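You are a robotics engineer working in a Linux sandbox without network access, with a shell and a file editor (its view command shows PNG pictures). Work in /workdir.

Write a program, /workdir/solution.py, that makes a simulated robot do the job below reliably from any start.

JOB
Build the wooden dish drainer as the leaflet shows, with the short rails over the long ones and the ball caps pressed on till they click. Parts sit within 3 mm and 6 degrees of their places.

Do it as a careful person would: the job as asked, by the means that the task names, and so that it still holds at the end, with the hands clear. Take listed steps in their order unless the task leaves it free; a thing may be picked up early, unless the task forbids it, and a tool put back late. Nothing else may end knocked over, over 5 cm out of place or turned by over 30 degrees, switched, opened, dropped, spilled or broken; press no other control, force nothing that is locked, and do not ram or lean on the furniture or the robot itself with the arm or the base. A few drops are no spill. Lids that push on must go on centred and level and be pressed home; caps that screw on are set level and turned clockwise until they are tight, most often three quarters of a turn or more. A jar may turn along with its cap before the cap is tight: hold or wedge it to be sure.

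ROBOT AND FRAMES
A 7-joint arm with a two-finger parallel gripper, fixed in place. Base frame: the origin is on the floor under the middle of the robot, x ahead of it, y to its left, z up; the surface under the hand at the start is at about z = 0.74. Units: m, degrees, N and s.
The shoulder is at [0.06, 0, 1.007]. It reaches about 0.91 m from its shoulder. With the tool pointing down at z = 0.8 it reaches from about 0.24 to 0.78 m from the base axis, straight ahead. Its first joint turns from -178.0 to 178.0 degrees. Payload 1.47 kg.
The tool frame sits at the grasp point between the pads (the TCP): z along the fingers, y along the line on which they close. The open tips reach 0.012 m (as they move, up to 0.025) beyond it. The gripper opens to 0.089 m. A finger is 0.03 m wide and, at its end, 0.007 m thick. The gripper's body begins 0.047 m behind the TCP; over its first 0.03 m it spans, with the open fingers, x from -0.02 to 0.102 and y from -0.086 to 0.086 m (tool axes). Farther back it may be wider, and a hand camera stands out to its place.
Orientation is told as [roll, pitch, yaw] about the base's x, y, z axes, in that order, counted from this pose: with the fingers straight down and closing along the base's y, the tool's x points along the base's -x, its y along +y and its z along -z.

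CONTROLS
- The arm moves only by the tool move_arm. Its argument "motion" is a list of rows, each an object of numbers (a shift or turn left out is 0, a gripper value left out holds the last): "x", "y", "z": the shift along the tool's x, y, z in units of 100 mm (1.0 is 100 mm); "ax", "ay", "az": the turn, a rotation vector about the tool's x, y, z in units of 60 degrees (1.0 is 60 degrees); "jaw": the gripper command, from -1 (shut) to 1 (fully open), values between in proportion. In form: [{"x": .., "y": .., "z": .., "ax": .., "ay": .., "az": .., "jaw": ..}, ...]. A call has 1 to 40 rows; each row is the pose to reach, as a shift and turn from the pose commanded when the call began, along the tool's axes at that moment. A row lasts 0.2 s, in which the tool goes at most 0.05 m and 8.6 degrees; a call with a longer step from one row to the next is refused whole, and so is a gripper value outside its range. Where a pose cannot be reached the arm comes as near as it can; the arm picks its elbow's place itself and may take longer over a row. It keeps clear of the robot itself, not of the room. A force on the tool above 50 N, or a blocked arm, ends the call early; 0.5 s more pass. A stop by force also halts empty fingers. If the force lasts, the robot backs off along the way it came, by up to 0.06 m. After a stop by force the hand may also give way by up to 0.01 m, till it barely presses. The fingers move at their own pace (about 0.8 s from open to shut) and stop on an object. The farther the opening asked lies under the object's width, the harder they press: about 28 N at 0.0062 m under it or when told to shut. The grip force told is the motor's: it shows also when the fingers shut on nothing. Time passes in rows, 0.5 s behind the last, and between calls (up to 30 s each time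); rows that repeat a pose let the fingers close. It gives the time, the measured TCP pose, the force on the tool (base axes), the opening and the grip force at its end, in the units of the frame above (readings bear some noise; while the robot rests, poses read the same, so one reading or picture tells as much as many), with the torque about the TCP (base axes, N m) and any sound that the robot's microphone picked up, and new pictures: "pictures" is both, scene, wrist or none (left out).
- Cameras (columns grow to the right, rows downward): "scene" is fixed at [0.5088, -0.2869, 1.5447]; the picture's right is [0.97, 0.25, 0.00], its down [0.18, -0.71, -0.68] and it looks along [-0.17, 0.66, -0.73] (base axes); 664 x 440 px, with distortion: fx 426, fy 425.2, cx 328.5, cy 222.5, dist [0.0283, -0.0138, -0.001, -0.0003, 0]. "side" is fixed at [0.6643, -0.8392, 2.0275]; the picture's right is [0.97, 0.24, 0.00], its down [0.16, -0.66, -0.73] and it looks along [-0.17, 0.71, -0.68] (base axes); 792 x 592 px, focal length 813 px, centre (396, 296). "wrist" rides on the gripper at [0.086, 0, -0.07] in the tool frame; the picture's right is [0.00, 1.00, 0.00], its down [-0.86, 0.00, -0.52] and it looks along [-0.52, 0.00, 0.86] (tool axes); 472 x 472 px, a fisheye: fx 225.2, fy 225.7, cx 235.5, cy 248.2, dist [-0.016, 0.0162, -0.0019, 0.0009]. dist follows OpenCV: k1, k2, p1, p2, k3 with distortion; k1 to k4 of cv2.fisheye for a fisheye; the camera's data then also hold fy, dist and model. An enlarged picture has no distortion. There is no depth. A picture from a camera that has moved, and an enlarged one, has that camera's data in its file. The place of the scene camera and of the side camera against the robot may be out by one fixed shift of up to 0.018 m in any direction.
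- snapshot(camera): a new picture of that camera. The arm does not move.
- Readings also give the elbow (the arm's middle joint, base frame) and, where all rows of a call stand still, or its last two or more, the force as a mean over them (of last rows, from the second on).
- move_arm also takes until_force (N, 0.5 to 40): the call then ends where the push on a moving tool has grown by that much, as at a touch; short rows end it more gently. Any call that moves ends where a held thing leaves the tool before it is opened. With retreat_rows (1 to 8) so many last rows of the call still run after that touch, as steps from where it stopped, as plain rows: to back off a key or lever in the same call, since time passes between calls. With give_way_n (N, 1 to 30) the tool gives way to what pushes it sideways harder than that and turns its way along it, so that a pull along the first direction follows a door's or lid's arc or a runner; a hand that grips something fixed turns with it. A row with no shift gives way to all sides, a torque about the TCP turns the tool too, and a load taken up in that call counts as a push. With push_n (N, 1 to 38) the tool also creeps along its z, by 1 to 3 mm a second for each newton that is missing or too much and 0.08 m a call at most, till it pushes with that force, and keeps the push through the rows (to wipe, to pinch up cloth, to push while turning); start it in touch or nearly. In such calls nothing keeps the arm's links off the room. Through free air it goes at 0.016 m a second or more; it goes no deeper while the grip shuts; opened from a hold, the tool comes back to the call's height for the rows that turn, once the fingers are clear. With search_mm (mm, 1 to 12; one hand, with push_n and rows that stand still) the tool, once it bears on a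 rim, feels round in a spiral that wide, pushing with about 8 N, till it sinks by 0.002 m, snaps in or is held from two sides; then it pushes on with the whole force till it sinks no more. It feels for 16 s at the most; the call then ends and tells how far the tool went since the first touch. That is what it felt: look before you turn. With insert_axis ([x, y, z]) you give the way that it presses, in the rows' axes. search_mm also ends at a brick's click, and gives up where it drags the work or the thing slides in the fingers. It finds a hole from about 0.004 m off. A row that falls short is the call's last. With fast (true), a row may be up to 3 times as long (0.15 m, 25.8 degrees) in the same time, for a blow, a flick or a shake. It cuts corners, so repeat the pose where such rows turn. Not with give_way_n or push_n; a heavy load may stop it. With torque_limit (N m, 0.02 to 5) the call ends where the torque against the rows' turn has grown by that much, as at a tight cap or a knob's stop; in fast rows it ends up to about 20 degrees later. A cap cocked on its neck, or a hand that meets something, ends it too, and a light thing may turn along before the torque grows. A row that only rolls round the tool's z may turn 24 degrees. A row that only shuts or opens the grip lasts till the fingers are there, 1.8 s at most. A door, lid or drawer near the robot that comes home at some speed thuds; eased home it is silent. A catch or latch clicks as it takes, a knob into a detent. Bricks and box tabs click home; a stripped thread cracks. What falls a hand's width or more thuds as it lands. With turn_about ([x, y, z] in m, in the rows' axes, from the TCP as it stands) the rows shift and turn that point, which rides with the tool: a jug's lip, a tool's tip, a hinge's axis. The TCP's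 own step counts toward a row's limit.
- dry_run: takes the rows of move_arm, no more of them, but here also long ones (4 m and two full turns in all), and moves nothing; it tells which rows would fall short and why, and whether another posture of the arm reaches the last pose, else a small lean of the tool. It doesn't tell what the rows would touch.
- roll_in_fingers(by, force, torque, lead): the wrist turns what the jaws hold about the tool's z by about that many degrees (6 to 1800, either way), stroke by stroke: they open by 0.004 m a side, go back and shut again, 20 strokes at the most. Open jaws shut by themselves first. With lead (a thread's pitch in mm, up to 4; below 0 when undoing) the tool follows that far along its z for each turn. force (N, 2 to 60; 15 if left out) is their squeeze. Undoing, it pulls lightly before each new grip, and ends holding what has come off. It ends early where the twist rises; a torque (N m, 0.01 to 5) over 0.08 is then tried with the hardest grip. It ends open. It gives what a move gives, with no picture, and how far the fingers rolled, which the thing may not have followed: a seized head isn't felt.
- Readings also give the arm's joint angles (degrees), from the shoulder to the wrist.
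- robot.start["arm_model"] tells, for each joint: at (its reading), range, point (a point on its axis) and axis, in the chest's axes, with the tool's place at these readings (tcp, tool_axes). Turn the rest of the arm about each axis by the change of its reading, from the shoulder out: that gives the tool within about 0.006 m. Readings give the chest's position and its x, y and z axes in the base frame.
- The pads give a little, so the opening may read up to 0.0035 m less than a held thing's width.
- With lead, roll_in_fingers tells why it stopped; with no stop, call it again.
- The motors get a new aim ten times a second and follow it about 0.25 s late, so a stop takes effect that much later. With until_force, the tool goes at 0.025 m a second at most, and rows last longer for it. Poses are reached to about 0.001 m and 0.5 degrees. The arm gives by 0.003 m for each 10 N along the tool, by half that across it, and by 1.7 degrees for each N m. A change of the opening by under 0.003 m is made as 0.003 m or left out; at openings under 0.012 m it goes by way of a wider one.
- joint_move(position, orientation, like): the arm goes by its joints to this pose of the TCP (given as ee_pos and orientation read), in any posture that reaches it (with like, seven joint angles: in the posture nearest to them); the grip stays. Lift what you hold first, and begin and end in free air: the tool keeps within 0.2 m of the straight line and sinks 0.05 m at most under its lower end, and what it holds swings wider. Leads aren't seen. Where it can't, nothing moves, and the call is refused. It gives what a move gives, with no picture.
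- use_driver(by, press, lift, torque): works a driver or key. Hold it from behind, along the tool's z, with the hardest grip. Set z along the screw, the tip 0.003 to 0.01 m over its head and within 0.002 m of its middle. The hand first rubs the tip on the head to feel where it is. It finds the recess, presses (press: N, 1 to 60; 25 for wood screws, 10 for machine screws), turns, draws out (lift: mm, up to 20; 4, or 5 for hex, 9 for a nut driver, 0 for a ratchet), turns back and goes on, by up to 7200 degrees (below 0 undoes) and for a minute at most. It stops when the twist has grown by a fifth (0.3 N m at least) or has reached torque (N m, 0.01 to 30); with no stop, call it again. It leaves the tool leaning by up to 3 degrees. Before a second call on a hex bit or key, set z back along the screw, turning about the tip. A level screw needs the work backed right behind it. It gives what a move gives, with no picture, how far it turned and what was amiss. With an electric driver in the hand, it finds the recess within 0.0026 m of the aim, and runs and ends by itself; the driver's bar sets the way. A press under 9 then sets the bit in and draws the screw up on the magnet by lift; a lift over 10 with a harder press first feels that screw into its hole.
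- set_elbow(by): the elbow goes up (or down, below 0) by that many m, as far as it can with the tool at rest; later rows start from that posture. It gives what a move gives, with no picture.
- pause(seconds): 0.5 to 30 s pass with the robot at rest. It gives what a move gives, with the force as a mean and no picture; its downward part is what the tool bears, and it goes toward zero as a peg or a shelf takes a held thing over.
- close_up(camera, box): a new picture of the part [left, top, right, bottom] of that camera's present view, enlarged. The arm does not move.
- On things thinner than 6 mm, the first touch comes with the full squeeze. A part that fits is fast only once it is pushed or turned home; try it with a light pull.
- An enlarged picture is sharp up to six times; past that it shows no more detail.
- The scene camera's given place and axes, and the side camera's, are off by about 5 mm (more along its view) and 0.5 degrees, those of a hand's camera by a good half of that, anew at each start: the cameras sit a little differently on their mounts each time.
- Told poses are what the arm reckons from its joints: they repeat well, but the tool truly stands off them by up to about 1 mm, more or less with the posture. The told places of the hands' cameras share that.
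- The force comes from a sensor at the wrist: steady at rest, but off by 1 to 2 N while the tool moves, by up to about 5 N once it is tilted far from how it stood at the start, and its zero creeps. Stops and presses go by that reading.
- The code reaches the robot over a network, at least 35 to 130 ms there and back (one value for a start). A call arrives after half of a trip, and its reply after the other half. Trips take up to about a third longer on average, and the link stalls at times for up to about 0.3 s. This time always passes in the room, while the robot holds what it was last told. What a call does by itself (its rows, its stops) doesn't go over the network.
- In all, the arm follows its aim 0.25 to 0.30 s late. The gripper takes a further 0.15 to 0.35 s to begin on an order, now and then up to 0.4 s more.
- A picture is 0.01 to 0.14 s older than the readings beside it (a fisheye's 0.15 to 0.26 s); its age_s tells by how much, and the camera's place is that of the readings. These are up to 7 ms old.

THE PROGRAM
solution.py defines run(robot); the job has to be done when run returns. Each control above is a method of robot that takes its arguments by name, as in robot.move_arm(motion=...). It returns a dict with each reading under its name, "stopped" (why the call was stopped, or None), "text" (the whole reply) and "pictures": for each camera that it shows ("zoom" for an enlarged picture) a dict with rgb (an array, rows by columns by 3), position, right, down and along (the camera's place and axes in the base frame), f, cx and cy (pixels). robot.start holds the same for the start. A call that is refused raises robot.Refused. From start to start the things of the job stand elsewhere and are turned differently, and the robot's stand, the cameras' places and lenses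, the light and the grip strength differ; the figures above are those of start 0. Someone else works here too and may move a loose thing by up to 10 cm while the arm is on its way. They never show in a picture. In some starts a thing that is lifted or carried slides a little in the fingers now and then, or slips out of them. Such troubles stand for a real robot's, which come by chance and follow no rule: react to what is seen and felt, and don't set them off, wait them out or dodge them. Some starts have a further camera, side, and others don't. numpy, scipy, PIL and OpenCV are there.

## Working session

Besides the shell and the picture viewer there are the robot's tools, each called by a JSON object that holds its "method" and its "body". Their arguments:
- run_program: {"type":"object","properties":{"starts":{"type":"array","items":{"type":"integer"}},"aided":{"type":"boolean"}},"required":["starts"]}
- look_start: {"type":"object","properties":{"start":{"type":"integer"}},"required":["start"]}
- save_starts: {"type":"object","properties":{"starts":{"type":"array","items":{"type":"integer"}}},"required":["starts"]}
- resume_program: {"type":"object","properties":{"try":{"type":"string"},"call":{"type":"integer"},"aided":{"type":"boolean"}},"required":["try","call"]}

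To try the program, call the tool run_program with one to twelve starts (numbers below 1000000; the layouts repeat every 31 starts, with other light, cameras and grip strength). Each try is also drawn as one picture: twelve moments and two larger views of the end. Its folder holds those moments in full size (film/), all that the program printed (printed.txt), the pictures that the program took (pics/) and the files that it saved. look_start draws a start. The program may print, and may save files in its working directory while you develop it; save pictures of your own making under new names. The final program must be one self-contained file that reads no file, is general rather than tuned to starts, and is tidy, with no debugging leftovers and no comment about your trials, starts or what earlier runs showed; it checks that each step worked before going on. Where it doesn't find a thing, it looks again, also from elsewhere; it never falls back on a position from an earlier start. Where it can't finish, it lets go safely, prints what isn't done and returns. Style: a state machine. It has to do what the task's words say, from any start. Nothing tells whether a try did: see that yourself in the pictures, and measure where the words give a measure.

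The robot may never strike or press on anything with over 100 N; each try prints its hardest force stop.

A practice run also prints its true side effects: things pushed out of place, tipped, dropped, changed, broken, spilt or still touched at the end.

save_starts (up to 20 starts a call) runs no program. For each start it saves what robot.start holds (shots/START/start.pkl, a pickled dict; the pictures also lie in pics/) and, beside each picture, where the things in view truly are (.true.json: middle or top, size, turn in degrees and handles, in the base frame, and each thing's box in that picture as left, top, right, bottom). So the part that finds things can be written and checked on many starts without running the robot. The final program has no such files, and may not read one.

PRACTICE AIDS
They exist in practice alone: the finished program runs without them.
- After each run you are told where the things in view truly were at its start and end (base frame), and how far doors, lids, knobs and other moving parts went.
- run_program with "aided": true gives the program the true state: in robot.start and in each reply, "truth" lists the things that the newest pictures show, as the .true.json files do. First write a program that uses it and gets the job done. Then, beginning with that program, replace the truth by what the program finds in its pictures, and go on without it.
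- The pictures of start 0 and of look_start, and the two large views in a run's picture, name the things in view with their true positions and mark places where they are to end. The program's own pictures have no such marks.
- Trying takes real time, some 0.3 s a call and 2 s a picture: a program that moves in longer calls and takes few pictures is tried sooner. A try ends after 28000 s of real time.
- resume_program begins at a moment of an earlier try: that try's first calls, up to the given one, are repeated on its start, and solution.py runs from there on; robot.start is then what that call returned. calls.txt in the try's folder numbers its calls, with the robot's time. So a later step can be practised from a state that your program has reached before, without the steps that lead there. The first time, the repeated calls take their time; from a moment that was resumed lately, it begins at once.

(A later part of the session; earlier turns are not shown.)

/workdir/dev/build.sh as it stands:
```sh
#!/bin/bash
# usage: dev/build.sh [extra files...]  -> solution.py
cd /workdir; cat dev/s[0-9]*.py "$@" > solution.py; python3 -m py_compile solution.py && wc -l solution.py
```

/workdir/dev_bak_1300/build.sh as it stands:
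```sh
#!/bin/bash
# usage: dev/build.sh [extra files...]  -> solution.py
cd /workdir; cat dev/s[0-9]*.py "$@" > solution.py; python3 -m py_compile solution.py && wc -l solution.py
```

```bash
cd /workdir && cat dev/s4_arm.py && cat dev/s6_pilot.py
```

```text
# ---------------------------------------------------------------- the arm

UPPER_ARM, FOREARM, FOREARM_KINK, WRIST_OFFSET, HAND_LENGTH = 0.2977, 0.3512, 12.75, 0.076, 0.247
FULL_GAP = 0.0889
POINTING_DOWN = np.diag([-1.0, 1.0, -1.0])


def tip_reach(gap):
    """How far the finger tips stand beyond the TCP at an opening."""
    return np.sqrt(0.055 ** 2 - (gap / 2 - 0.009) ** 2) - 0.030


def hand_boxes(gap):
    """The hand's solids in the tool frame, fingers first."""
    tip, inner, here = tip_reach(gap), gap / 2, Pose()
    boxes = []
    for s in (1, -1):
        boxes += [Box(here, (-0.016, s * inner, tip - 0.011), (0.016, s * (inner + 0.0075), tip)),
                  Box(here, (-0.016, s * inner, tip - 0.038), (0.016, s * (inner + 0.015), tip - 0.010))]
    for s in (1, -1):
        boxes += [Box(here, (-0.018, s * (inner + 0.004), tip - 0.055), (0.018, s * (inner + 0.026), tip - 0.036)),
                  Box(here, (-0.016, s * (inner + 0.004), -0.085), (0.016, s * (0.056 + gap / 3), tip - 0.052))]
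    return boxes + [Box(here, (-0.021, -0.052, -0.080), (0.021, 0.052, -0.046)),
                    Box(here, (-0.038, -0.052, -0.170), (0.038, 0.052, -0.080)),
                    Box(here, (-0.064, -0.020, -0.120), (-0.030, 0.020, -0.076)),
                    Box(here, (0.068, -0.020, -0.105), (0.110, 0.020, -0.046)),
                    Box(here, (0.030, -0.010, -0.135), (0.090, 0.010, -0.085))]


def skin(boxes, spacing=0.011):
    """Points spread over the surfaces of boxes."""
    points = []
    for box in boxes:
        ticks = [np.linspace(-h, h, max(2, int(np.ceil(2 * h / spacing)) + 1)) for h in box.half]
        grid = np.stack(np.meshgrid(*ticks), -1).reshape(-1, 3)
        points.append(box.pose(grid[np.any(np.isclose(np.abs(grid), box.half), 1)]))
    return np.vstack(points)


class Posture:
    """How the arm stands, with its elbow up, for a tool pose."""

    def __init__(self, shoulder, pose):
        axis = pose.R[:, 2]
        self.flange = pose.p - HAND_LENGTH * axis
        forearm = unit((self.flange - shoulder) * [1, 1, 0])
        for _ in range(6):
            offset = unit(forearm - (forearm @ axis) * axis)
            self.wrist = self.flange - WRIST_OFFSET * offset
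            way = self.wrist - shoulder
            self.span = np.linalg.norm(way)
            out = unit(way * [1, 1, 0])
            cosine = (UPPER_ARM ** 2 + self.span ** 2 - FOREARM ** 2) / (2 * UPPER_ARM * self.span)
            rise = np.arcsin(way[2] / self.span) + np.arccos(np.clip(cosine, -1, 1))
            self.elbow = shoulder + UPPER_ARM * (np.cos(rise) * out + np.sin(rise) * Z)
            dip = np.arctan2((self.wrist - self.elbow)[2], (self.wrist - self.elbow) @ out) - np.radians(FOREARM_KINK)
            forearm = np.cos(dip) * out + np.sin(dip) * Z
        self.bend = np.degrees(np.arccos(forearm @ axis))
        self.swivel = np.degrees(np.arccos(np.clip(np.cross(axis, offset) @ np.cross(out, Z), -1, 1)))
        self.roll = np.degrees(np.arctan2(-offset @ pose.R[:, 1], offset @ pose.R[:, 0]))

    @property
    def easy(self):
        """Within reach and well away from the joints' limits and the wrist's dead point."""
        return 0.19 < self.span < 0.636 and 18 < self.bend < 150 and self.swivel < 85 and abs(self.roll) < 155

    @property
    def possible(self):
        """Good enough to pass through."""
        return 0.17 < self.span < 0.647 and 10 < self.bend < 160 and self.swivel < 100 and abs(self.roll) < 168

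    def spine(self):
        """Points along the middle of the wrist and forearm."""
        return np.vstack([np.linspace(self.flange, self.wrist, 3), np.linspace(self.wrist, self.elbow, 6)])


class Arm:
    """Moves the tool in the base frame and keeps the latest readings."""

    def __init__(self, robot):
        self.robot = robot
        self.shoulder = np.array(robot.start["chest position"]) + robot.start["arm_model"]["point"][1]
        self.jaw, self.clicked = 1.0, False
        self.read(robot.start)
        self.aim = self.pose

    def read(self, reply):
        turned = Rotation.from_euler("xyz", reply["orientation"], degrees=True).as_matrix()
        self.pose = Pose(reply["ee_pos"], turned @ POINTING_DOWN)
        self.force = np.array(reply.get("mean force", reply["wrist_force"]))
        self.gap = reply["finger_gap"]
        self.joints = np.array(reply["joint angles"])
        self.clicked |= any(sound in str(reply.get("heard")) for sound in ("snap", "click"))
        self.reply = reply

    def posture(self, pose):
        return Posture(self.shoulder, pose)

    def polar(self, pose):
        """A pose as bearing, radius, height, lean (two) and twist, all told from the shoulder's axis.

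        The twist is counted the way round that the last joint has to turn.
        """
        out, roll = pose.p - self.shoulder, self.posture(pose).roll
        local = turn(Z, -bearing(out)) @ pose.R
        lean = unit(np.cross(-Z, local[:, 2])) * angle_between(-Z, local[:, 2])
        twist = bearing(Rotation.from_rotvec(-lean, degrees=True).apply(local[:, 0]))
        return np.array([bearing(out), np.hypot(*out[:2]), pose.p[2], *lean[:2], wrap(twist + roll) - roll])

    def from_polar(self, polar):
        heading, radius, z, lean_x, lean_y, twist = polar
        lean = Rotation.from_rotvec([lean_x, lean_y, 0], degrees=True).as_matrix()
        return Pose(at_height(self.shoulder + radius * level(heading), z), turn(Z, heading) @ lean @ tool_axes(twist))

    def run(self, poses, **options):
        """Sends poses as rows. Returns why the arm stopped early, or None."""
        for first in range(0, len(poses), 40):
            batch, back = poses[first:first + 40], self.aim.inverse()
            rows = []
            for pose in batch:
                step = back @ pose
                values = np.r_[step.p * 10, Rotation.from_matrix(step.R).as_rotvec(degrees=True) / 60]
                rows.append(dict(zip(("x", "y", "z", "ax", "ay", "az"), values.tolist()), jaw=self.jaw))
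            self.read(self.robot.move_arm(motion=rows, **options))
            stopped = self.reply["stopped"]
            if stopped and "on the row's line" in stopped:
                way = unit(batch[-1].p - self.aim.p)
                self.aim = Pose(self.aim.p + way * (way @ (self.pose.p - self.aim.p)), batch[-1].R)
            elif stopped or "push_n" in options or "give_way_n" in options:
                self.aim = self.pose
            else:
                self.aim = batch[-1]
            if stopped:
                return stopped
        return None

    def resync(self):
        """At rest in free air: draws the reckoned aim to within the joints' play of the measured pose."""
        shift, swing = self.aim.p - self.pose.p, Rotation.from_matrix(self.pose.R.T @ self.aim.R).as_rotvec(True)
        self.aim = self.pose.nudged(np.r_[0, 0, 0, swing.clip(-0.15, 0.15)]).shifted(shift.clip(-0.0004, 0.0004))

    def line(self, goal, step=0.02, rest=0, **options):
        """A straight move in rows of at most `step`, then `rest` rows standing still."""
        distance, angle = self.aim.gap_to(goal)
        count = int(max(1, np.ceil(distance / step), np.ceil(angle / 5)))
        swing = Rotation.from_matrix(self.aim.R.T @ goal.R).as_rotvec()
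        poses = [Pose(self.aim.p + t * (goal.p - self.aim.p), self.aim.R @ Rotation.from_rotvec(t * swing).as_matrix())
                 for t in np.arange(1, count + 1) / count]
        return self.run(poses + [goal] * rest, **options)

    def press(self, force, rows, **options):
        """Bears straight down with a steady force."""
        return self.run([self.aim] * rows, push_n=force, insert_axis=(-self.aim.R[2]).tolist(), **options)

    def ease(self, idle):
        """Backs off till the force is back at `idle`, its reading in free air."""
        for _ in range(4):
            load = self.force - idle
            if np.linalg.norm(load) < 1.5:
                break
            self.line(self.aim.shifted(load * [0.00015, 0.00015, 0.0005]), 0.005, rest=2)
        self.resync()

    def set_gap(self, gap):
        self.jaw = float(np.clip(2 * gap / FULL_GAP - 1, -1, 1))

    def grip(self, gap):
        """Opens or shuts the fingers at rest."""
        self.set_gap(gap)
        self.run([self.aim] * 3)

    def wait(self, seconds):
        self.read(self.robot.pause(seconds=seconds))

    @property
    def drift(self):
        """How far the upper arm has rolled away from the elbow-up posture."""
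        return abs(wrap(self.joints[2]))

    def raise_elbow(self):
        self.read(self.robot.set_elbow(by=0.3))
        self.resync()

    def overlook(self, heading, radius=0.40):
        """A pose high over the table."""
        return Pose(at_height(self.shoulder + radius * level(heading), 1.1), tool_axes(heading, 18))

    def jump(self, goal):
        """Goes to a pose by the joints, into the elbow-up posture."""
        angles = Rotation.from_matrix(goal.R @ POINTING_DOWN).as_euler("xyz", degrees=True)
        heading, *_, twist = self.polar(goal)
        self.read(self.robot.joint_move(position=goal.p.tolist(), orientation=angles.tolist(),
                                        like=[float(heading), -15, 0, 115, 0, 65, float(-twist)]))
        self.aim = self.pose if self.reply["stopped"] else goal


# ---------------------------------------------------------------- planning moves

class Setback(Exception):
    """A step could not be carried out as planned."""


# The tool pose for taking a part, its width there, the opening to come with, and where to set it down, if anywhere.
Plan = namedtuple("Plan", "cost hold width opening rest", defaults=(np.inf, None, None, None, None))

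# A way for a part to slide, and where to push it: at `contact`, or up to `play` beside that.
Push = namedtuple("Push", "cost way length contact play")

# A move of the shut hand, in by `lead` and on to `end`, with the shift that it should give to a part.
Stroke = namedtuple("Stroke", "lead end shift is_on_top")


class Pilot:
    """Chooses tool poses that keep clear of things, and takes the arm from one to the next."""

    HEADROOM = 0.02
    LEANS = np.arange(-30, 91, 5)
    GRADE_COST = (np.inf, 50.0, 8.0, 2.5, 0.6, 0.0)

    def __init__(self, arm, world):
        self.arm, self.world = arm, world
        self.load = self.grip = self.width = None
        self.used_spots, self.tight_spots = [], []
        self.rng = np.random.default_rng(0)

    def holds(self):
        return abs(self.arm.gap - self.width) < 0.004

    def check_load(self):
        if not self.holds():
            raise Setback(f"a {self.load.kind.name} slipped out of the fingers")

    def let_go(self):
        self.load.pose, self.load.seat = self.arm.pose @ self.grip, None
        self.arm.grip(self.load.kind.opening)
        self.load = None

    def cloud(self, *gaps):
        """Points on the hand at some openings, in the tool frame."""
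        return skin([box for gap in gaps for box in hand_boxes(gap)])

    def load_boxes(self):
        return [box.moved(self.grip) for box in self.load.kind.boxes] if self.load else []

    def carried_boxes(self):
        """The hand and its load, in the tool frame."""
        return hand_boxes(self.arm.gap) + self.load_boxes()

    def lifted(self, pose, cloud, relief):
        """The pose raised until it is in free air."""
        return pose.shifted(max(0.0, self.HEADROOM - relief.headroom(pose(cloud))) * Z)

    def cost(self, pose, cloud, relief, rise):
        """How awkward a pose is, with a straight lift by `rise`; infinite if it is not to be used."""
        if pose.R[2, 2] > -0.1 or abs(pose.R[2, 1]) > 0.45 or relief.headroom(pose(cloud), 0) < 0:
            return np.inf
        low = self.arm.posture(pose)
        if not low.possible:
            return np.inf
        high = self.arm.posture(pose.shifted(rise * Z))
        if not high.possible or relief.headroom(low.spine()) < 0.09:
            return np.inf
        strain = max(0.0, max(low.span, high.span) - 0.615) * 100 + max(0.0, 30 - min(low.bend, high.bend)) / 10
        strain += abs(low.roll) / 120 + low.swivel / 60 + (0 if low.easy and high.easy else 25)
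        return strain + self.GRADE_COST[relief.grade(pose(cloud))]

    def best_hold(self, kind, pose, grasp, cloud, relief, rise):
        """The cheapest (cost, tool pose) for a grasp on a part at a pose, over the part's symmetries."""
        tools = [pose @ spin @ grasp.tool for spin in kind.spins]
        return min(((self.cost(tool, cloud, relief, rise), tool) for tool in tools), key=lambda option: option[0])

    def plan(self, part, goal):
        """How to take a part: straight to `goal` if that goes well, or else to a place from where it does.

        The more often it has been set down already, the more awkward the straight way may be.
        """
        best = self.plan_seating(part, goal)
        best = best._replace(cost=best.cost - 4 * len(self.used_spots) ** 2)
        for slack, worth_trying in ((part.kind.opening - part.kind.width, 25), (0.005, 100)):
            if best.cost > worth_trying:
                best = min(best, self.plan_shift(part, slack), key=lambda plan: plan.cost)
        return best

    def plan_seating(self, part, goal):
        """The plan for taking a part so that it can also be put at `goal`. What no grasp can spare is not counted."""
        kind, best = part.kind, Plan()
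        cloud, relief = self.cloud(kind.width, kind.opening), self.world.relief(part)
        placings = [grasp.cost + self.best_hold(kind, goal, grasp, cloud, relief, 0.055)[0] for grasp in kind.grasps]
        for placing, grasp in sorted(zip(placings, kind.grasps), key=lambda option: option[0]):
            if np.isfinite(placing):
                cost = placing - min(placings) + (30 + part.tilt if kind is CAP and part.tilt > 1 else 0)
                if cost < best.cost:
                    taking, tool = self.best_hold(kind, part.pose, grasp, cloud, relief, 0.07)
                    best = min(best, Plan(cost + taking, tool, kind.width, kind.opening), key=lambda plan: plan.cost)
        return best

    def plan_shift(self, part, slack):
        """The plan for setting a part down elsewhere, as upright as can be, with the fingers `slack` wider than it."""
        kind, best, options = part.kind, Plan(), []
        relief, narrow = self.world.relief(part), slack < 0.01
        clouds = {width: self.cloud(width, width + slack) for width in {grasp.width for grasp in kind.shifts}}
        for pose, grasps in [(part.pose, kind.shifts), (CAP.pose_at(part.middle, Z), CAP.scoops)][:1 + (kind is CAP)]:
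            for grasp in grasps:
                cost, tool = self.best_hold(kind, pose, grasp, clouds[grasp.width], relief, 0.06)
                if np.isfinite(cost):
                    grip = grasp.tool.inverse() if pose is part.pose else tool.inverse() @ part.pose
                    tilts = angle_between(tool_axes(0, self.LEANS) @ grip.R[:, 2], Z)
< truncated lines 310-314 >
...        if cost < best.cost - 1:
                extra, rest = self._resting_place(part, grip, lean, cloud, relief)
                best = min(best, Plan(cost + extra, tool, width, width + slack, rest), key=lambda plan: plan.cost)
        return best

    def plan_push(self, part):
        """A level stroke of the shut fingers, or of the peg that they hold, that helps to free a part; or None."""
        cloud = skin(self.carried_boxes() if self.load else hand_boxes(0.0), 0.007)
        relief = self.world.relief(self.load)
        for push in sorted(self._pushes(part), key=lambda push: push.cost):
            for stroke in (self._pokes if self.load else self._strokes)(part, push):
                poses = stroke.lead + [stroke.end]
                if (relief.headroom(poses[0](cloud), 1) > 0.001
                        and all(self.arm.posture(pose).possible for pose in (poses[0], poses[0].shifted(0.03 * Z)))
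                        and all(self.arm.posture(pose).easy for pose in poses[-2:])
                        and all(self.world.clearance(b(cloud) + t * (a.p - b.p), part, self.load).min() > 0.0015
                                for a, b in zip(poses[-2::-1], poses[::-1])
                                for t in np.linspace(0, 1, 3 + int(a.gap_to(b)[0] / 0.006)))):
                    return stroke
        return None

    def plan_loan(self, part):
        """A seated peg near a trapped part, and the tool pose that takes it by its very top; or None."""
        pegs = [peg for peg in self.world.parts if peg.kind is PEG and peg.seat]
        cloud = self.cloud(PEG.width, PEG.opening)
        for peg in sorted(pegs, key=lambda peg: np.linalg.norm(peg.middle - part.middle)):
            cost, tool = self.best_hold(PEG, peg.pose, STICK_GRASP, cloud, self.world.relief(peg), 0.12)
            if cost < 25:
                return peg, tool
        return None

    def _pokes(self, part, push):
        """Random strokes for a push with the foot of the peg in the hand, the most upright first."""
        rng, shift, knob = self.rng, push.length * push.way, push.contact - PEG.width / 2 * push.way
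        ups = unit(np.tan(np.radians(np.linspace(1, 60, 1000)))[:, None] * level(rng.uniform(0, 360, 1000)) + Z)
        ups = ups[ups @ push.way < 0.3]
        for along in np.linspace(-0.005, push.length, 5):
            shafts = knob + along * push.way + np.linspace(0.006, 0.11, 18)[:, None, None] * ups
            ups = ups[self.world.clearance(shafts, part, self.load).min(0) > 0.008] if len(ups) else ups
        for up in np.repeat(ups[::len(ups) // 30 + 1], 6, 0):
            touch = Pose(knob - 0.004 * up, axes_along(up) @ turn(Z, rng.uniform(0, 360))) @ self.grip.inverse()
            start = touch.shifted(-0.005 * push.way)
            yield Stroke([start.shifted(0.07 * up), start], touch.shifted(shift), shift, False)

    def _strokes(self, part, push):
        """Random strokes for a push: those that drag or roll a part under the finger tips, then those at its side."""
        kind, rng, shift = part.kind, self.rng, push.length * push.way
        axis = part.pose.R @ kind.axis * (kind is not CAP)
        roll = (shift - (shift @ axis) * axis) * [1, 1, 0] * kind.is_round
        top = part.middle + (np.max(kind.spine[1]) + 0.004) * Z
        for _ in range(80):
            axes = turn(level(rng.uniform(0, 360)), rng.uniform(0, 6)) @ tool_axes(rng.uniform(0, 360))
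            if np.all(np.abs(roll @ axes)[:2] < [0.026, 0.0125]):
                start = Pose(top - roll / 2 - tip_reach(0.0) * axes[:, 2], axes)
                yield Stroke([start], start.shifted(shift + roll - 0.004 * Z), shift, True)
        for steepest in np.repeat((5, 15, 25, 35, 50), (100, 100, 150, 300, 300)):
            contact = push.contact + rng.uniform(-1, 1) * min(1, steepest / 35) * push.play
            touch = self._fingers_at(contact + rng.uniform(-0.009, 0.003) * Z, push.way, steepest)
            overhang = max(0.0, -touch.R[:, 2] @ push.way)
            if overhang < steepest / 50:
                start = touch.shifted(-rng.uniform(0.006, 0.011 + 0.04 * overhang) * push.way)
                yield Stroke([start], touch.shifted(shift), shift, False)

    def _pushes(self, part):
        """The pushes along which a part is free to slide, or merely grazes something.

        Those that end where it can be taken are cheap. Of the others, long ones are preferred, and on the board those
        toward its open end. Places where it has stuck before cost more, and so does a fall, above all for a ball.
        """
        kind, world, axis = part.kind, self.world, part.pose.R @ part.kind.axis
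        cloud, relief, floor = self.cloud(kind.width + 0.005), world.relief(part), world.floor()
        stations = part.middle + np.outer(kind.spine[0], axis)
        least = np.minimum(world.clearance(stations, part), kind.spine[1]) - 0.002
        pose, grasps = (CAP.pose_at(part.middle, Z), CAP.scoops) if kind is CAP else (part.pose, kind.shifts)
        holds = [pose @ spin @ grasp.tool for grasp in grasps for spin in kind.spins if grasp.width == kind.width]
        holds = [tool for tool in holds if tool.R[2, 2] < -0.7 and abs(tool.R[2, 1]) < 0.45]
        holds = [holds[i] for i in self.rng.permutation(len(holds))[:600]]
        hands = np.reshape([tool(cloud) for tool in holds], (-1, len(cloud), 3))
        farthest = max(0.05, world.outlying(part.middle))
        lengths = (0.012, 0.02, 0.03, 0.045, 0.07, 0.11, 0.17)[:7 if kind is not CAP else 3 if self.load else 5]
        opening = unit(world.recess() - part.middle) if world.is_over_board(part.middle) else None
        walls = [base.pose.yaw + angle for base in world.bases for angle in range(0, 360, 90)
                 if base.boxes()[0].distance(part.middle) < 0.04]
        for way in level(np.r_[bearing(axis) + np.arange(0, 360, 15), walls]):
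            if kind is CAP or abs(way @ axis) < 0.3:
                touch = part.middle - kind.width / 2 * way, (kind.length / 2 - 0.003) * axis * (kind is not CAP)
            elif abs(way @ axis) > 0.85:
                touch = part.middle - np.sign(way @ axis) * kind.length / 2 * axis, 0.0
            else:
                continue
            for length in lengths:
                path, goal = stations + np.linspace(0, length, 20)[:, None, None] * way, part.middle + length * way
                graze = max(0.0, np.max(least - world.clearance(path, part)))
                if graze > (0.002 if kind is CAP else 0.012) or world.outlying(goal) > farthest:
                    break
                free = np.flatnonzero(np.all(hands[..., 2] > relief.ground(hands + length * way) + 0.001, 1))
                costs = [self.cost(holds[i].shifted(length * way), cloud, relief, 0.06) for i in free[:20]]
                gain = 600 * length if opening is None else 1500 * length * (way @ opening)
                cost = min([cost + 60 / (1 + len(free)) for cost in costs] + [260 - gain])
                cost += 60 * length + self.rng.uniform(0, 3)
                cost += (graze > 0) * 30 + 8000 * graze
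                cost += 25 * sum(np.linalg.norm(goal - spot) < 0.035 for spot in self.tight_spots)
                if floor.ground(goal) < floor.ground(part.middle) - 0.005:
                    cost += 60 if way @ unit(goal - self.arm.shoulder) < -0.3 else 10
                    cost += 300 * (kind is CAP and self.load is not None and not world.is_over_board(goal))
                yield Push(cost, way, length, *touch)

    def _fingers_at(self, point, way, steepest):
        """A random pose of the shut hand whose leading tip edge lies across a point.

        It leans outward as far as the arm's reach demands, and by up to `steepest` to any side.
        """
        quarter, out = self.rng.integers(4), (point - self.arm.shoulder) * [1, 1, 0]
        lean = (np.clip(300 * (np.linalg.norm(out) - 0.69), 0, 60) * level(bearing(out) - 90)
                + self.rng.uniform(0, steepest) * level(self.rng.uniform(0, 360)))
        axes = turn(unit(lean), np.linalg.norm(lean)) @ tool_axes(bearing(way) + 90 * quarter)
        ahead = (X, Y, -X, -Y)[quarter]
        edge = (ahead + self.rng.uniform(-0.8, 0.8) * np.cross(Z, ahead)) * [0.015, 0.007, 0] + tip_reach(0.0) * Z
        return Pose(point - axes @ edge, axes)

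    def plan_rest(self):
        """The tool pose that sets the load down safely, as it sits in the hand now; or None."""
        kind = self.load.kind
        cloud, relief = self.cloud(kind.width, kind.opening), self.world.relief(self.load)
        tilts = {lean: angle_between(tool_axes(0, lean) @ self.grip.R[:, 2], Z) for lean in range(-30, 91)}
        for lean in sorted(tilts, key=lambda lean: (kind.unrest(tilts[lean]), abs(lean))):
            rest = self._resting_place(self.load, self.grip, lean, cloud, relief)[1]
            if rest:
                return rest
        return None

    def _resting_place(self, part, grip, lean, cloud, relief):
        """The cheapest (cost, tool pose) that sets a held part down with the tool at a lean; new spots come first."""
        kind, best = part.kind, (np.inf, None)
        axes = tool_axes(0, lean) @ turn(X, kind.rest_cant)
        held = Pose(R=axes) @ grip
        spots = [(0.0, spot) for spot in self.world.cups()] if kind is CAP else []
        if kind is not CAP or angle_between(held.R[:, 2], Z) < 16:
            spots += [(4.0, spot) for base in self.world.bases for spot in base.pose(base.spots)]
        stance = Pose(kind.sag(held.R @ kind.axis).max() * Z - held(kind.middle), axes)
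        drop = np.clip(0.0015 - stance(cloud)[:, 2].min(), 0, 0.005 * (kind is CAP))
        body = grip(skin(kind.boxes)) if kind is not CAP else grip(kind.middle[None])
        for cost, spot in spots:
            uses = sum(np.linalg.norm((used - spot)[:2]) < 0.02 for used in self.used_spots)
            cost += 4 * np.linalg.norm(spot - part.middle) + 300 * drop + 2 * uses ** 2
            if cost < best[0] and relief.ground(spot, 3) < spot[2] + 0.001:
                for heading in range(0, 360, 20):
                    tool = Pose(spot + drop * Z, turn(Z, heading)) @ stance
                    if relief.headroom(tool(body), 2) > -0.003:
                        best = min(best, (cost + self.cost(tool, cloud, relief, 0.06), tool), key=lambda o: o[0])
        return best

    def placing_pose(self, goal):
        """The tool pose that puts the load, as it sits in the hand now, at `goal`; or None."""
        kind = self.load.kind
        cloud, relief = self.cloud(kind.width, kind.opening), self.world.relief(self.load)
        tools = [goal @ spin @ self.grip.inverse() for spin in kind.spins]
        costs = [self.cost(tool, cloud, relief, 0.055) for tool in tools]
        return tools[np.argmin(costs)] if np.isfinite(min(costs)) else None

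    def pressing_pose(self, cap):
        """The most upright tool pose that sets the shut finger tips on a cap."""
        cloud, relief = self.cloud(0.0), self.world.relief(cap)
        options = [self.best_hold(CAP, cap.pose, grasp, cloud, relief, 0.04) for grasp in CAP.presses]
        return min(options, key=lambda option: option[0] + angle_between(option[1].R[:, 2], -Z) / 5)[1]

    def aligned(self, goal):
        """The tool pose, nearest the present one, that puts the load at `goal`."""
        spin = (goal.inverse() @ self.arm.pose @ self.grip).yaw
        spin = spin if self.load.kind.is_round else 180 * round(spin / 180)
        return goal @ Pose(R=turn(Z, spin)) @ self.grip.inverse()

    def is_ready(self, goal):
        """Whether only a small turn of the tool is left to line the load up with `goal`."""
        return self.arm.pose.gap_to(self.aligned(goal))[1] < 4

    def route(self, goal, cloud, relief):
        """Rows that swing the tool round the base to `goal`, over whatever stands between; or None.

        Right at its ends the way may graze the limit of the arm's reach.
        """
        start, end = self.arm.polar(self.arm.aim), self.arm.polar(goal)
        end[0] = start[0] + wrap(end[0] - start[0])
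        t = np.linspace(0, 1, 31)[:, None]
        for pull in (0.0, 0.15, 0.4, 0.7, 1.0):
            path = start + t * (end - start)
            homing = pull * np.sin(np.pi * t).clip(0) ** 0.7
            path[:, 1:2] += homing * (0.46 - path[:, 1:2])
            path[:, 3:] *= 1 - homing ** 2
            floor = np.array([self.lifted(self.arm.from_polar(point), cloud, relief).p[2] for point in path])
            floor = np.minimum(np.maximum.accumulate(floor), np.maximum.accumulate(floor[::-1])[::-1])
            path[:, 2] = np.maximum(floor, np.maximum(np.r_[floor[0], floor[:-1]], np.r_[floor[1:], floor[-1]]))
            path = np.vstack([start, path, end])
            poses = [self.arm.from_polar(point) for point in path]
            if all(self.arm.posture(pose).possible for pose in poses[3:-3]):
                return self._pace(path, poses)
        return None

    def _pace(self, path, poses):
        """Cuts a path into rows, starting and ending gently."""
        steps = np.array([a.gap_to(b) for a, b in zip(poses, poses[1:])]) / [0.03, 6.5]
        marks = np.r_[0, np.cumsum(steps.max(1) + 1e-6)]
        count = int(marks[-1]) + 3
        speed = np.minimum(1, np.minimum(np.arange(1, count + 1), np.arange(count, 0, -1)) / 2.5)
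        times = np.cumsum(speed) / speed.sum() * marks[-1]
        return [self.arm.from_polar(point) for point in np.array([np.interp(times, marks, c) for c in path.T]).T]

    def travel(self, goal, gap=None):
        """Goes to the free air at or over a pose and comes to rest there, opening the fingers to `gap`.

        First the drift of the elbow is undone: at rest if that will do, or else by the joints, high over the table.
        """
        arm = self.arm
        if arm.drift > 20:
            arm.raise_elbow()
        if arm.drift > 55 and not self.load:
            high = arm.overlook(bearing(arm.pose.p - arm.shoulder), 0.36)
            self._swing(high, None)
            with suppress(arm.robot.Refused):
                arm.jump(high)
        self._swing(goal, gap)

    def _swing(self, goal, gap):
        cloud = skin(self.carried_boxes() + (hand_boxes(gap) if gap else []))
        relief = self.world.relief(self.load)
        goal = self.lifted(goal, cloud, relief)
        rows = self.route(goal, cloud, relief)
        if rows is None:
            raise Setback("no free way")
        if gap:
            self.arm.set_gap(gap)
        stopped = self.arm.run(rows + [goal] * 2)
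        if stopped:
            raise Setback(stopped)
        self.arm.resync()

    def rise(self, least=0.0):
        """Straight up into free air."""
        start = self.arm.aim.shifted(least * Z)
        goal = self.lifted(start, skin(self.carried_boxes()), self.world.relief(self.load))
        stopped = self.arm.line(goal, 0.012, rest=2)
        if stopped:
            raise Setback(stopped)
        self.arm.resync()
```

```bash
cd /workdir && cat dev/resume.py dev/stop1.py dev/xstopcap.py dev/story.sh dev/sum.sh; sed -n 470,486p runs/050_start140/calls.txt | cut -c1-250; tail -n 30 runs/050_start140/states.txt | cut -c1-150
```

```text
#!/usr/bin/env python3
# usage: dev/resume.py run_dir:call [run_dir:call ...] -> writes dev/r_state.py (state chosen by nearest board/tool pose)
import sys
S=[]
for a in sys.argv[1:]:
    d,c=a.split(':'); sts=[eval(l) for l in open(f'/workdir/runs/{d}/states.txt')]; st=[s for s in sts if s['call']==int(c)][-1]; S.append(st)
    import pickle; LF=pickle.load(open('/workdir/dev/leaflets.pkl','rb'))
    if d in LF: st['leaflet']=(LF[d][0].tolist(),LF[d][1].tolist())
open('/workdir/dev/r_state.py','w').write(f'''
_STATES={S!r}
_init=Job.__init__
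def _resumed(self,robot):
    r=robot.move_arm(motion=[dict(x=0.0)],pictures='wrist'); r['arm_model']={{'point':[0,[.06,0,0]]}}; robot.start=r; _CALL[0]=0
    _init(self,robot); self.arm.set_gap(self.arm.gap)
    b=[t for t in r['truth'] if 'board' in t['name']]
    st=min(_STATES,key=lambda s:np.linalg.norm(np.array(s['bases'][0][0][:2])-b[0]['centre'][:2])) if b else _STATES[0]
    restore(self,st); _CALL[0]=st['call']+1; self.find_board=self.choose
Job.__init__=_resumed
''')

# ---- development only: stop once one more part is seated
_choose2=Job.choose
def _stop_choose(self):
    n=sum(p.seat is not None for p in self.world.parts)
    if not hasattr(self,'_n0'): self._n0=n
    if n>self._n0 and not (self.part and self.part.kind is CAP and self.part.seat and not self.part.is_pressed): dbg('STOP: seated one more'); return self.withdraw
    return _choose2(self)
_stop_choose.__name__='choose'; Job.choose=_stop_choose
# ---- development only: stop once one more cap is pressed
_choose2=Job.choose
def _stop_choose(self):
    if self.part and self.part.kind is CAP and self.part.is_pressed: dbg('STOP: one more cap'); return self.withdraw
    return _choose2(self)
_stop_choose.__name__='choose'; Job.choose=_stop_choose
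#!/bin/bash
# usage: dev/story.sh rundir : compact story after the last drop
d=/workdir/runs/$1; n=$(grep -nE "INJECT|left the tool" $d/debug.txt | tail -1 | cut -d: -f1)
tail -n +$n $d/debug.txt | grep -vE "state at|^board|^down|^shut|^==|^rest|^ball|^final|^socket" | sed -e 's/np.float64//g; s/array//g; s/Setback//' | cut -c1-${3:-150} | head -${2:-30}
#!/bin/bash
# usage: dev/sum.sh runprefix : troubles of each run
for d in /workdir/runs/$1*; do echo "## $(basename $d) $(grep -c 'CLICK True' $d/debug.txt) clicks; $(tail -1 $d/debug.txt); $(cat $d/printed.txt | tr '\n' ' ' | cut -c1-150)"
grep -E "SETBACK|CRASH|SLID|!!.*(tool|force|block)|SEARCH|^shift|CLICK False|INJECT|TRUEEND" $d/debug.txt | grep -v "snap$" | sed -e 's/stopped in row \([0-9]*\): /stop\1 /' | cut -c1-${2:-140}
grep "^final" $d/debug.txt | awk '{s=0; for(i=1;i<=NF;i++) if ($i=="TRUE-est") s=i; if(!s) s=NF+1; if (m==""||$(s-1)<m) {m=$(s-1); n=$2" "$3}} END {print "   min final share",m,n}'
done
470 983.6 s move_arm
471 983.7 s snapshot
472 983.8 s close_up
473 989.4 s move_arm
474 989.4 s snapshot
475 989.5 s close_up
476 1009.0 s move_arm
477 1010.1 s move_arm
478 1012.3 s move_arm
479 1014.9 s move_arm
480 1016.5 s move_arm
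481 1021.7 s move_arm
482 1023.2 s move_arm
483 1024.4 s set_elbow
484 1027.0 s move_arm
485 1027.1 s snapshot
486 1027.2 s close_up
{'call': 788, 'fix': [-4.1698849038551895, -2.729574695302669, 4.551099786022251, -0.5011443281266305, 0.40727481539412286, -0.08931073774607116], 'le
{'call': 808, 'fix': [-4.1698849038551895, -2.729574695302669, 4.551099786022251, -0.5011443281266305, 0.40727481539412286, -0.08931073774607116], 'le
{'call': 818, 'fix': [-4.1698849038551895, -2.729574695302669, 4.551099786022251, -0.5011443281266305, 0.40727481539412286, -0.08931073774607116], 'le
{'call': 832, 'fix': [-4.1698849038551895, -2.729574695302669, 4.551099786022251, -0.5011443281266305, 0.40727481539412286, -0.08931073774607116], 'le
{'call': 849, 'fix': [-4.1698849038551895, -2.729574695302669, 4.551099786022251, -0.5011443281266305, 0.40727481539412286, -0.08931073774607116], 'le
{'call': 874, 'fix': [-4.1698849038551895, -2.729574695302669, 4.551099786022251, -0.5011443281266305, 0.40727481539412286, -0.08931073774607116], 'le
{'call': 895, 'fix': [-4.1698849038551895, -2.729574695302669, 4.551099786022251, -0.5011443281266305, 0.40727481539412286, -0.08931073774607116], 'le
{'call': 917, 'fix': [-4.1698849038551895, -2.729574695302669, 4.551099786022251, -0.5011443281266305, 0.40727481539412286, -0.08931073774607116], 'le
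{'call': 939, 'fix': [-4.1698849038551895, -2.729574695302669, 4.551099786022251, -0.5011443281266305, 0.40727481539412286, -0.08931073774607116], 'le
{'call': 949, 'fix': [-4.1698849038551895, -2.729574695302669, 4.551099786022251, -0.5011443281266305, 0.40727481539412286, -0.08931073774607116], 'le
{'call': 960, 'fix': [-4.1698849038551895, -2.729574695302669, 4.551099786022251, -0.5011443281266305, 0.40727481539412286, -0.08931073774607116], 'le
{'call': 975, 'fix': [-4.1698849038551895, -2.729574695302669, 4.551099786022251, -0.5011443281266305, 0.40727481539412286, -0.08931073774607116], 'le
{'call': 994, 'fix': [-4.1698849038551895, -2.729574695302669, 4.551099786022251, -0.5011443281266305, 0.40727481539412286, -0.08931073774607116], 'le
{'call': 1010, 'fix': [-4.1698849038551895, -2.729574695302669, 4.551099786022251, -0.5011443281266305, 0.40727481539412286, -0.08931073774607116], 'l
{'call': 1020, 'fix': [-4.1698849038551895, -2.729574695302669, 4.551099786022251, -0.5011443281266305, 0.40727481539412286, -0.08931073774607116], 'l
{'call': 1031, 'fix': [-4.1698849038551895, -2.729574695302669, 4.551099786022251, -0.5011443281266305, 0.40727481539412286, -0.08931073774607116], 'l
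{'call': 1045, 'fix': [-4.1698849038551895, -2.729574695302669, 4.551099786022251, -0.5011443281266305, 0.40727481539412286, -0.08931073774607116], 'l
{'call': 1064, 'fix': [-4.1698849038551895, -2.729574695302669, 4.551099786022251, -0.5011443281266305, 0.40727481539412286, -0.08931073774607116], 'l
{'call': 1081, 'fix': [-4.1698849038551895, -2.729574695302669, 4.551099786022251, -0.5011443281266305, 0.40727481539412286, -0.08931073774607116], 'l
{'call': 1089, 'fix': [-4.1698849038551895, -2.729574695302669, 4.551099786022251, -0.5011443281266305, 0.40727481539412286, -0.08931073774607116], 'l
{'call': 1100, 'fix': [-4.1698849038551895, -2.729574695302669, 4.551099786022251, -0.5011443281266305, 0.40727481539412286, -0.08931073774607116], 'l
{'call': 1114, 'fix': [-4.1698849038551895, -2.729574695302669, 4.551099786022251, -0.5011443281266305, 0.40727481539412286, -0.08931073774607116], 'l
{'call': 1130, 'fix': [-4.1698849038551895, -2.729574695302669, 4.551099786022251, -0.5011443281266305, 0.40727481539412286, -0.08931073774607116], 'l
{'call': 1154, 'fix': [-4.1698849038551895, -2.729574695302669, 4.551099786022251, -0.5011443281266305, 0.40727481539412286, -0.08931073774607116], 'l
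{'call': 1178, 'fix': [-4.1698849038551895, -2.729574695302669, 4.551099786022251, -0.5011443281266305, 0.40727481539412286, -0.08931073774607116], 'l
{'call': 1200, 'fix': [-4.1698849038551895, -2.729574695302669, 4.551099786022251, -0.5011443281266305, 0.40727481539412286, -0.08931073774607116], 'l
{'call': 1218, 'fix': [-4.1698849038551895, -2.729574695302669, 4.551099786022251, -0.5011443281266305, 0.40727481539412286, -0.08931073774607116], 'l
{'call': 1226, 'fix': [-4.1698849038551895, -2.729574695302669, 4.551099786022251, -0.5011443281266305, 0.40727481539412286, -0.08931073774607116], 'l
{'call': 1236, 'fix': [-4.1698849038551895, -2.729574695302669, 4.551099786022251, -0.5011443281266305, 0.40727481539412286, -0.08931073774607116], 'l
{'call': 1254, 'fix': [-4.1698849038551895, -2.729574695302669, 4.551099786022251, -0.5011443281266305, 0.40727481539412286, -0.08931073774607116], 'l
```

```bash
cd /workdir && grep -n "pushed\|PUSH\|!!" runs/050_start140/debug.txt | grep -v snap | cut -c1-260 | head -30; cut -c1-20 runs/050_start140/states.txt | tr '\n' ' ' | cut -c1-1500; cat dev/dbg.py | head -80
```

```text
167:PUSH False [ 0.5038 -0.2335  0.7583] [   0.32 -110.      0.  ] [-19.87   0.48   0.79   0.17   1.33  20.03]
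168:   pushed stopped in row 7: th [ 1.08 96.91  2.52] [ 0.4 -0.7  0.7]
178:PUSH False [ 0.5051 -0.2407  0.7582] [   0.32 -110.      0.  ] [-20.63   0.48   0.78   1.87  -4.12  20.79]
179:   pushed None [-0.1167 -0.3114 -0.3958] [ 0.6  0.  -0.3]
433:PUSH True [ 0.4992 -0.2943  0.762 ] [ -1.25 -69.99   0.  ] [ -33.83    0.53    0.8     0.14    2.2  -138.2 ]
434:   !! call 481 move_arm stopped in row 23: the force on the tool passed its limit at 50 N (the readings are from after the stop); the commanded pose is now the measured one None
435:   pushed stopped in row 23: the force on the tool passed its limit at 50 N (the readings are from after the stop); the commanded pose is now the measured one [-0.93  6.43 -0.71] [-0.25  0.63  1.2 ]
616:   !! call 722 move_arm None thud
634:PUSH True [0.4915 0.2264 0.745 ] [ 5.42 19.25  0.  ] [ 27.95   0.49   0.78  -5.44   0.95 -27.52]
635:   pushed None [ 0.9705 -0.7524  0.7739] [-0.91 -2.13  4.6 ]
950:   !! call 1109 move_arm None thud
{'call': 18, 'fix':  {'call': 31, 'fix':  {'call': 48, 'fix':  {'call': 69, 'fix':  {'call': 87, 'fix':  {'call': 105, 'fix': {'call': 124, 'fix': {'call': 143, 'fix': {'call': 156, 'fix': {'call': 171, 'fix': {'call': 186, 'fix': {'call': 203, 'fix': {'call': 225, 'fix': {'call': 243, 'fix': {'call': 256, 'fix': {'call': 272, 'fix': {'call': 294, 'fix': {'call': 316, 'fix': {'call': 351, 'fix': {'call': 367, 'fix': {'call': 387, 'fix': {'call': 405, 'fix': {'call': 423, 'fix': {'call': 444, 'fix': {'call': 457, 'fix': {'call': 475, 'fix': {'call': 494, 'fix': {'call': 515, 'fix': {'call': 540, 'fix': {'call': 558, 'fix': {'call': 574, 'fix': {'call': 594, 'fix': {'call': 620, 'fix': {'call': 646, 'fix': {'call': 670, 'fix': {'call': 691, 'fix': {'call': 712, 'fix': {'call': 727, 'fix': {'call': 745, 'fix':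 {'call': 767, 'fix': {'call': 788, 'fix': {'call': 808, 'fix': {'call': 818, 'fix': {'call': 832, 'fix': {'call': 849, 'fix': {'call': 874, 'fix': {'call': 895, 'fix': {'call': 917, 'fix': {'call': 939, 'fix': {'call': 949, 'fix': {'call': 960, 'fix': {'call': 975, 'fix': {'call': 994, 'fix': {'call': 1010, 'fix' {'call': 1020, 'fix' {'call': 1031, 'fix' {'call': 1045, 'fix' {'call': 1064, 'fix' {'call': 1081, 'fix' {'call': 1089, 'fix' {'call': 1100, 'fix' {'call': 1114, 'fix' {'call': 1130, 'fix' {'call': 1154, 'fix' {'call': 1178, 'fix' {'call': 1200, 'fix' {'call': 1218, 'fix' {'call': 1226, 'fix' {'call': 1236, 'fix' {'call': 1254, 'fix' 


# ---- development only
import pickle, time, traceback, os
LOG=[]; TRUTH=[[]]; ALLT=[]
_F=open('debug.txt','w')
def dbg(*a):
    print(*[np.array2string(x,precision=4 if np.abs(x).max(initial=0)<1.3 and len(x)==3 else 2,suppress_small=True,max_line_width=300) if isinstance(x,np.ndarray) else (round(float(x),4) if isinstance(x,(float,np.floating)) else x) for x in a],file=_F,flush=True)
_N=[0]; _DUMP=open('fits.pkl','wb')
def dbg_truth(name,p):
    ts=[t for t in TRUTH[0] if name.split()[-1] in t['name']]
    if not ts: return ''
    t=min(ts,key=lambda t:np.linalg.norm(np.array(t['centre'])-p))
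    return f"TRUE-est {np.round((np.array(t['centre'])-p)*1000,1)} tilt {t['tilt']} yaw {t['yaw']}"
def dbg_fit(tag,part,views,fit):
    dbg(tag,part.kind.name,fit.pose.p,fit.change,fit.support,fit.share)
    ims=[]
    for v in views[-4:]:
        im=np.ascontiguousarray(v.rgb[...,::-1].astype(np.uint8))
        if im.shape[:2]!=(472,472): continue
        e=place_edges(part.kind.edges(fit.pose.inverse()(v.eye)),fit.pose); hid=v.hidden(e[:,:3])
        for u,h in zip(v.project(e[:,:3]),hid):
            if np.all(np.abs(u)<2000): cv2.circle(im,(int(u[0]*16),int(u[1]*16)),14,(255,0,0) if h else (0,0,255),-1,cv2.LINE_AA,4)
        ims.append(im)
    _N[0]+=1; dbg('   pic',_N[0],'tilt',round(float(angle_between(fit.pose.R[:,2],Z)),1),dbg_truth(part.kind.name,fit.pose(part.kind.middle)))
    if ims:
        im=np.hstack(ims); cv2.putText(im,str(_N[0]),(4,20),0,.7,(0,255,255),2); cv2.imwrite(f'f{_N[0]:03d}.jpg',im)
    B=lambda bs:[(b.pose.p,b.pose.R,b.half) for b in bs]
    pickle.dump(dict(n=_N[0],kind=part.kind.name,prior=(part.pose.p,part.pose.R),fit=(fit.pose.p,fit.pose.R),truth=TRUTH[0],tool=_TOOL[0],
        views=[dict(pic=PICS.get(id(v.dist) if 0 else v.told.p.tobytes()+v.centre.tobytes()),pose=(v.pose.p,v.pose.R),screens=B(v.screens)) for v in views]),_DUMP); _DUMP.flush()
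PICS={}; _CALL=[0]; _TOOL=[None]
_run=run
class _Spy:
    def __init__(s,r): s._r=r; s.start=r.start; s.Refused=r.Refused
    def __getattr__(s,name):
        f=getattr(s._r,name)
        def g(**k):
            r=f(**k); _CALL[0]+=1
            if r.get('truth'): TRUTH[0]=r['truth']; ALLT.append(r['truth'])
            if 'ee_pos' in r: _TOOL[0]=(r['ee_pos'],r['orientation'])
            for c,p in (r.get('pictures') or {}).items():
                PICS[np.array(p['position'],float).tobytes()+np.array([p['cx'],p['cy']]).tobytes()]=f'{_CALL[0]:03d}_{c}'
            t=r.get('text','')
            snd=r.get('heard')
            if snd or (r.get('stopped') and 'as was asked' not in r['stopped']): dbg('   !! call',_CALL[0],name,r.get('stopped'),snd)
            return r
        return g
def run(robot):
    robot.start.setdefault('arm_model',{'point':[0,[.06,0,0]]})
    try: _run(_Spy(robot))
    except Exception as e:
        dbg('CRASH',traceback.format_exc()); print('crash',repr(e)[:100])
    dbg('cpu',time.process_time(),'calls',_CALL[0])
_choose=Job.choose
def _dump_choose(self):
    w=self.world; P=lambda p:(p.p.tolist(),p.R.tolist())
    st=dict(call=_CALL[0],fix=self.eyes.fix.tolist(),leaflet=P(w.leaflet),bases=[P(b.pose) for b in w.bases],
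        parts=[(p.kind.name,P(p.pose),w.bases.index(p.base) if p.base else -1,p.status,SEATS.index(p.seat) if p.seat else -1) for p in w.parts])
    open('states.txt','a').write(repr(st)+'\n'); dbg('   state at call',_CALL[0],'seated',sum(p.seat is not None for p in w.parts))
    return _choose(self)
_dump_choose.__name__='choose'; Job.choose=_dump_choose
def restore(self,st):
    w=self.world; K={s.kind.name:s.kind for s in SEATS}; self.eyes.fix=np.array(st['fix']); w.leaflet=Pose(*st['leaflet'])
    for b,p in zip(w.bases,st['bases']): b.pose=Pose(*p)
    w.board.pose=Pose.flat(*w.board.pose.p[:2],BOARD_TOP,w.board.pose.yaw)
    w.parts=[]
    for n,p,b,status,s in st['parts']:
        q=Part(K[n],Pose(*p),w.bases[b] if b>=0 else None,status); q.seat=SEATS[s] if s>=0 else None; w.parts.append(q)
        if q.seat: q.pose=w.board.pose@q.seat.pose
        if status==LOST: self.seat,self.part=w.empty_seats and None,q; self.lose(q.pose)
    if self.part: self.seat=w.empty_seats()[0]
def dbg_end():
    if not ALLT: return
    last=max(ALLT[-3:],key=len)
    w=_JOB[0].world
    rods=[np.array(t['centre']) for t in last if t['name'] in ('plate peg','corner post')]
    B=w.board.pose
    seats=[s for s in SEATS if s.kind in (PEG,POST)]
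    def res(v):
        P=B.nudged(np.array([v[0],v[1],0,0,0,v[2]])); out=[]
```

```bash
cd /workdir && python3 dev/resume.py 050_start140:475 && dev/build.sh dev/dbg.py dev/r_state.py dev/stop1.py
```

```text
2497 solution.py
```

{"method": "resume_program", "body": {"try": "050_start140", "call": 475, "aided": true}}

```text
start 140: the program ran to its end; ended at 1177 s after 97 calls; force stops 0; side effects: none; picture: runs/054_start140/film.png
truly, at the start (base frame, m): drilled drainer board middle [0.488, 0.05, 0.752], turned -92.0 degrees; plate peg middle [0.41, -0.195, 0.807], turned -90.0 degrees; plate peg middle [0.41, -0.265, 0.807], turned -90.0 degrees; plate peg middle [0.41, -0.335, 0.807], turned -90.0 degrees; plate peg middle [0.47, -0.195, 0.807], turned -90.0 degrees; plate peg middle [0.47, -0.265, 0.807], turned -90.0 degrees; plate peg middle [0.47, -0.335, 0.807], turned -90.0 degrees; corner post middle [0.55, -0.178, 0.8], turned -90.0 degrees; corner post middle [0.55, -0.236, 0.8], turned -90.0 degrees; corner post middle [0.55, -0.294, 0.8], turned -90.0 degrees; corner post middle [0.55, -0.352, 0.8], turned -90.0 degrees; long rail middle [0.465, 0.49, 0.767], turned 2.0 degrees; short rail middle [0.467, 0.434, 0.767], turned 2.0 degrees; long rail middle [0.468, 0.378, 0.767], turned 2.0 degrees; short rail middle [0.47, 0.322, 0.767], turned 2.0 degrees; cutlery pot middle [0.347, -0.276, 0.807], turned 13.0 degrees
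truly, at the end (base frame, m): drilled drainer board middle [0.488, 0.05, 0.752], turned -92.0 degrees; plate peg middle [0.529, 0.093, 0.801], turned 1.0 degrees; plate peg middle [0.45, 0.139, 0.801], turned -92.0 degrees; plate peg middle [0.448, 0.051, 0.801], turned 159.0 degrees; plate peg middle [0.53, 0.137, 0.801], turned 119.0 degrees; plate peg middle [0.528, 0.049, 0.801], turned -2.0 degrees; plate peg middle [0.449, 0.095, 0.801], turned 112.0 degrees; corner post middle [0.594, 0.179, 0.794], turned 113.0 degrees; corner post middle [0.586, -0.085, 0.794], turned -17.0 degrees; corner post middle [0.39, 0.185, 0.794], turned 88.0 degrees; corner post middle [0.382, -0.079, 0.794], turned -115.0 degrees; long rail middle [0.465, 0.49, 0.767], turned 2.0 degrees; short rail middle [0.467, 0.434, 0.767], turned 2.0 degrees; long rail middle [0.468, 0.378, 0.767], turned 2.0 degrees; short rail middle [0.47, 0.322, 0.767], turned 2.0 degrees; cutlery pot middle [0.347, -0.276, 0.807], turned 13.0 degrees
Not done: 2 x long rail, 2 x short rail, 4 x ball cap, 1 x cutlery pot still to be fitted ().
```

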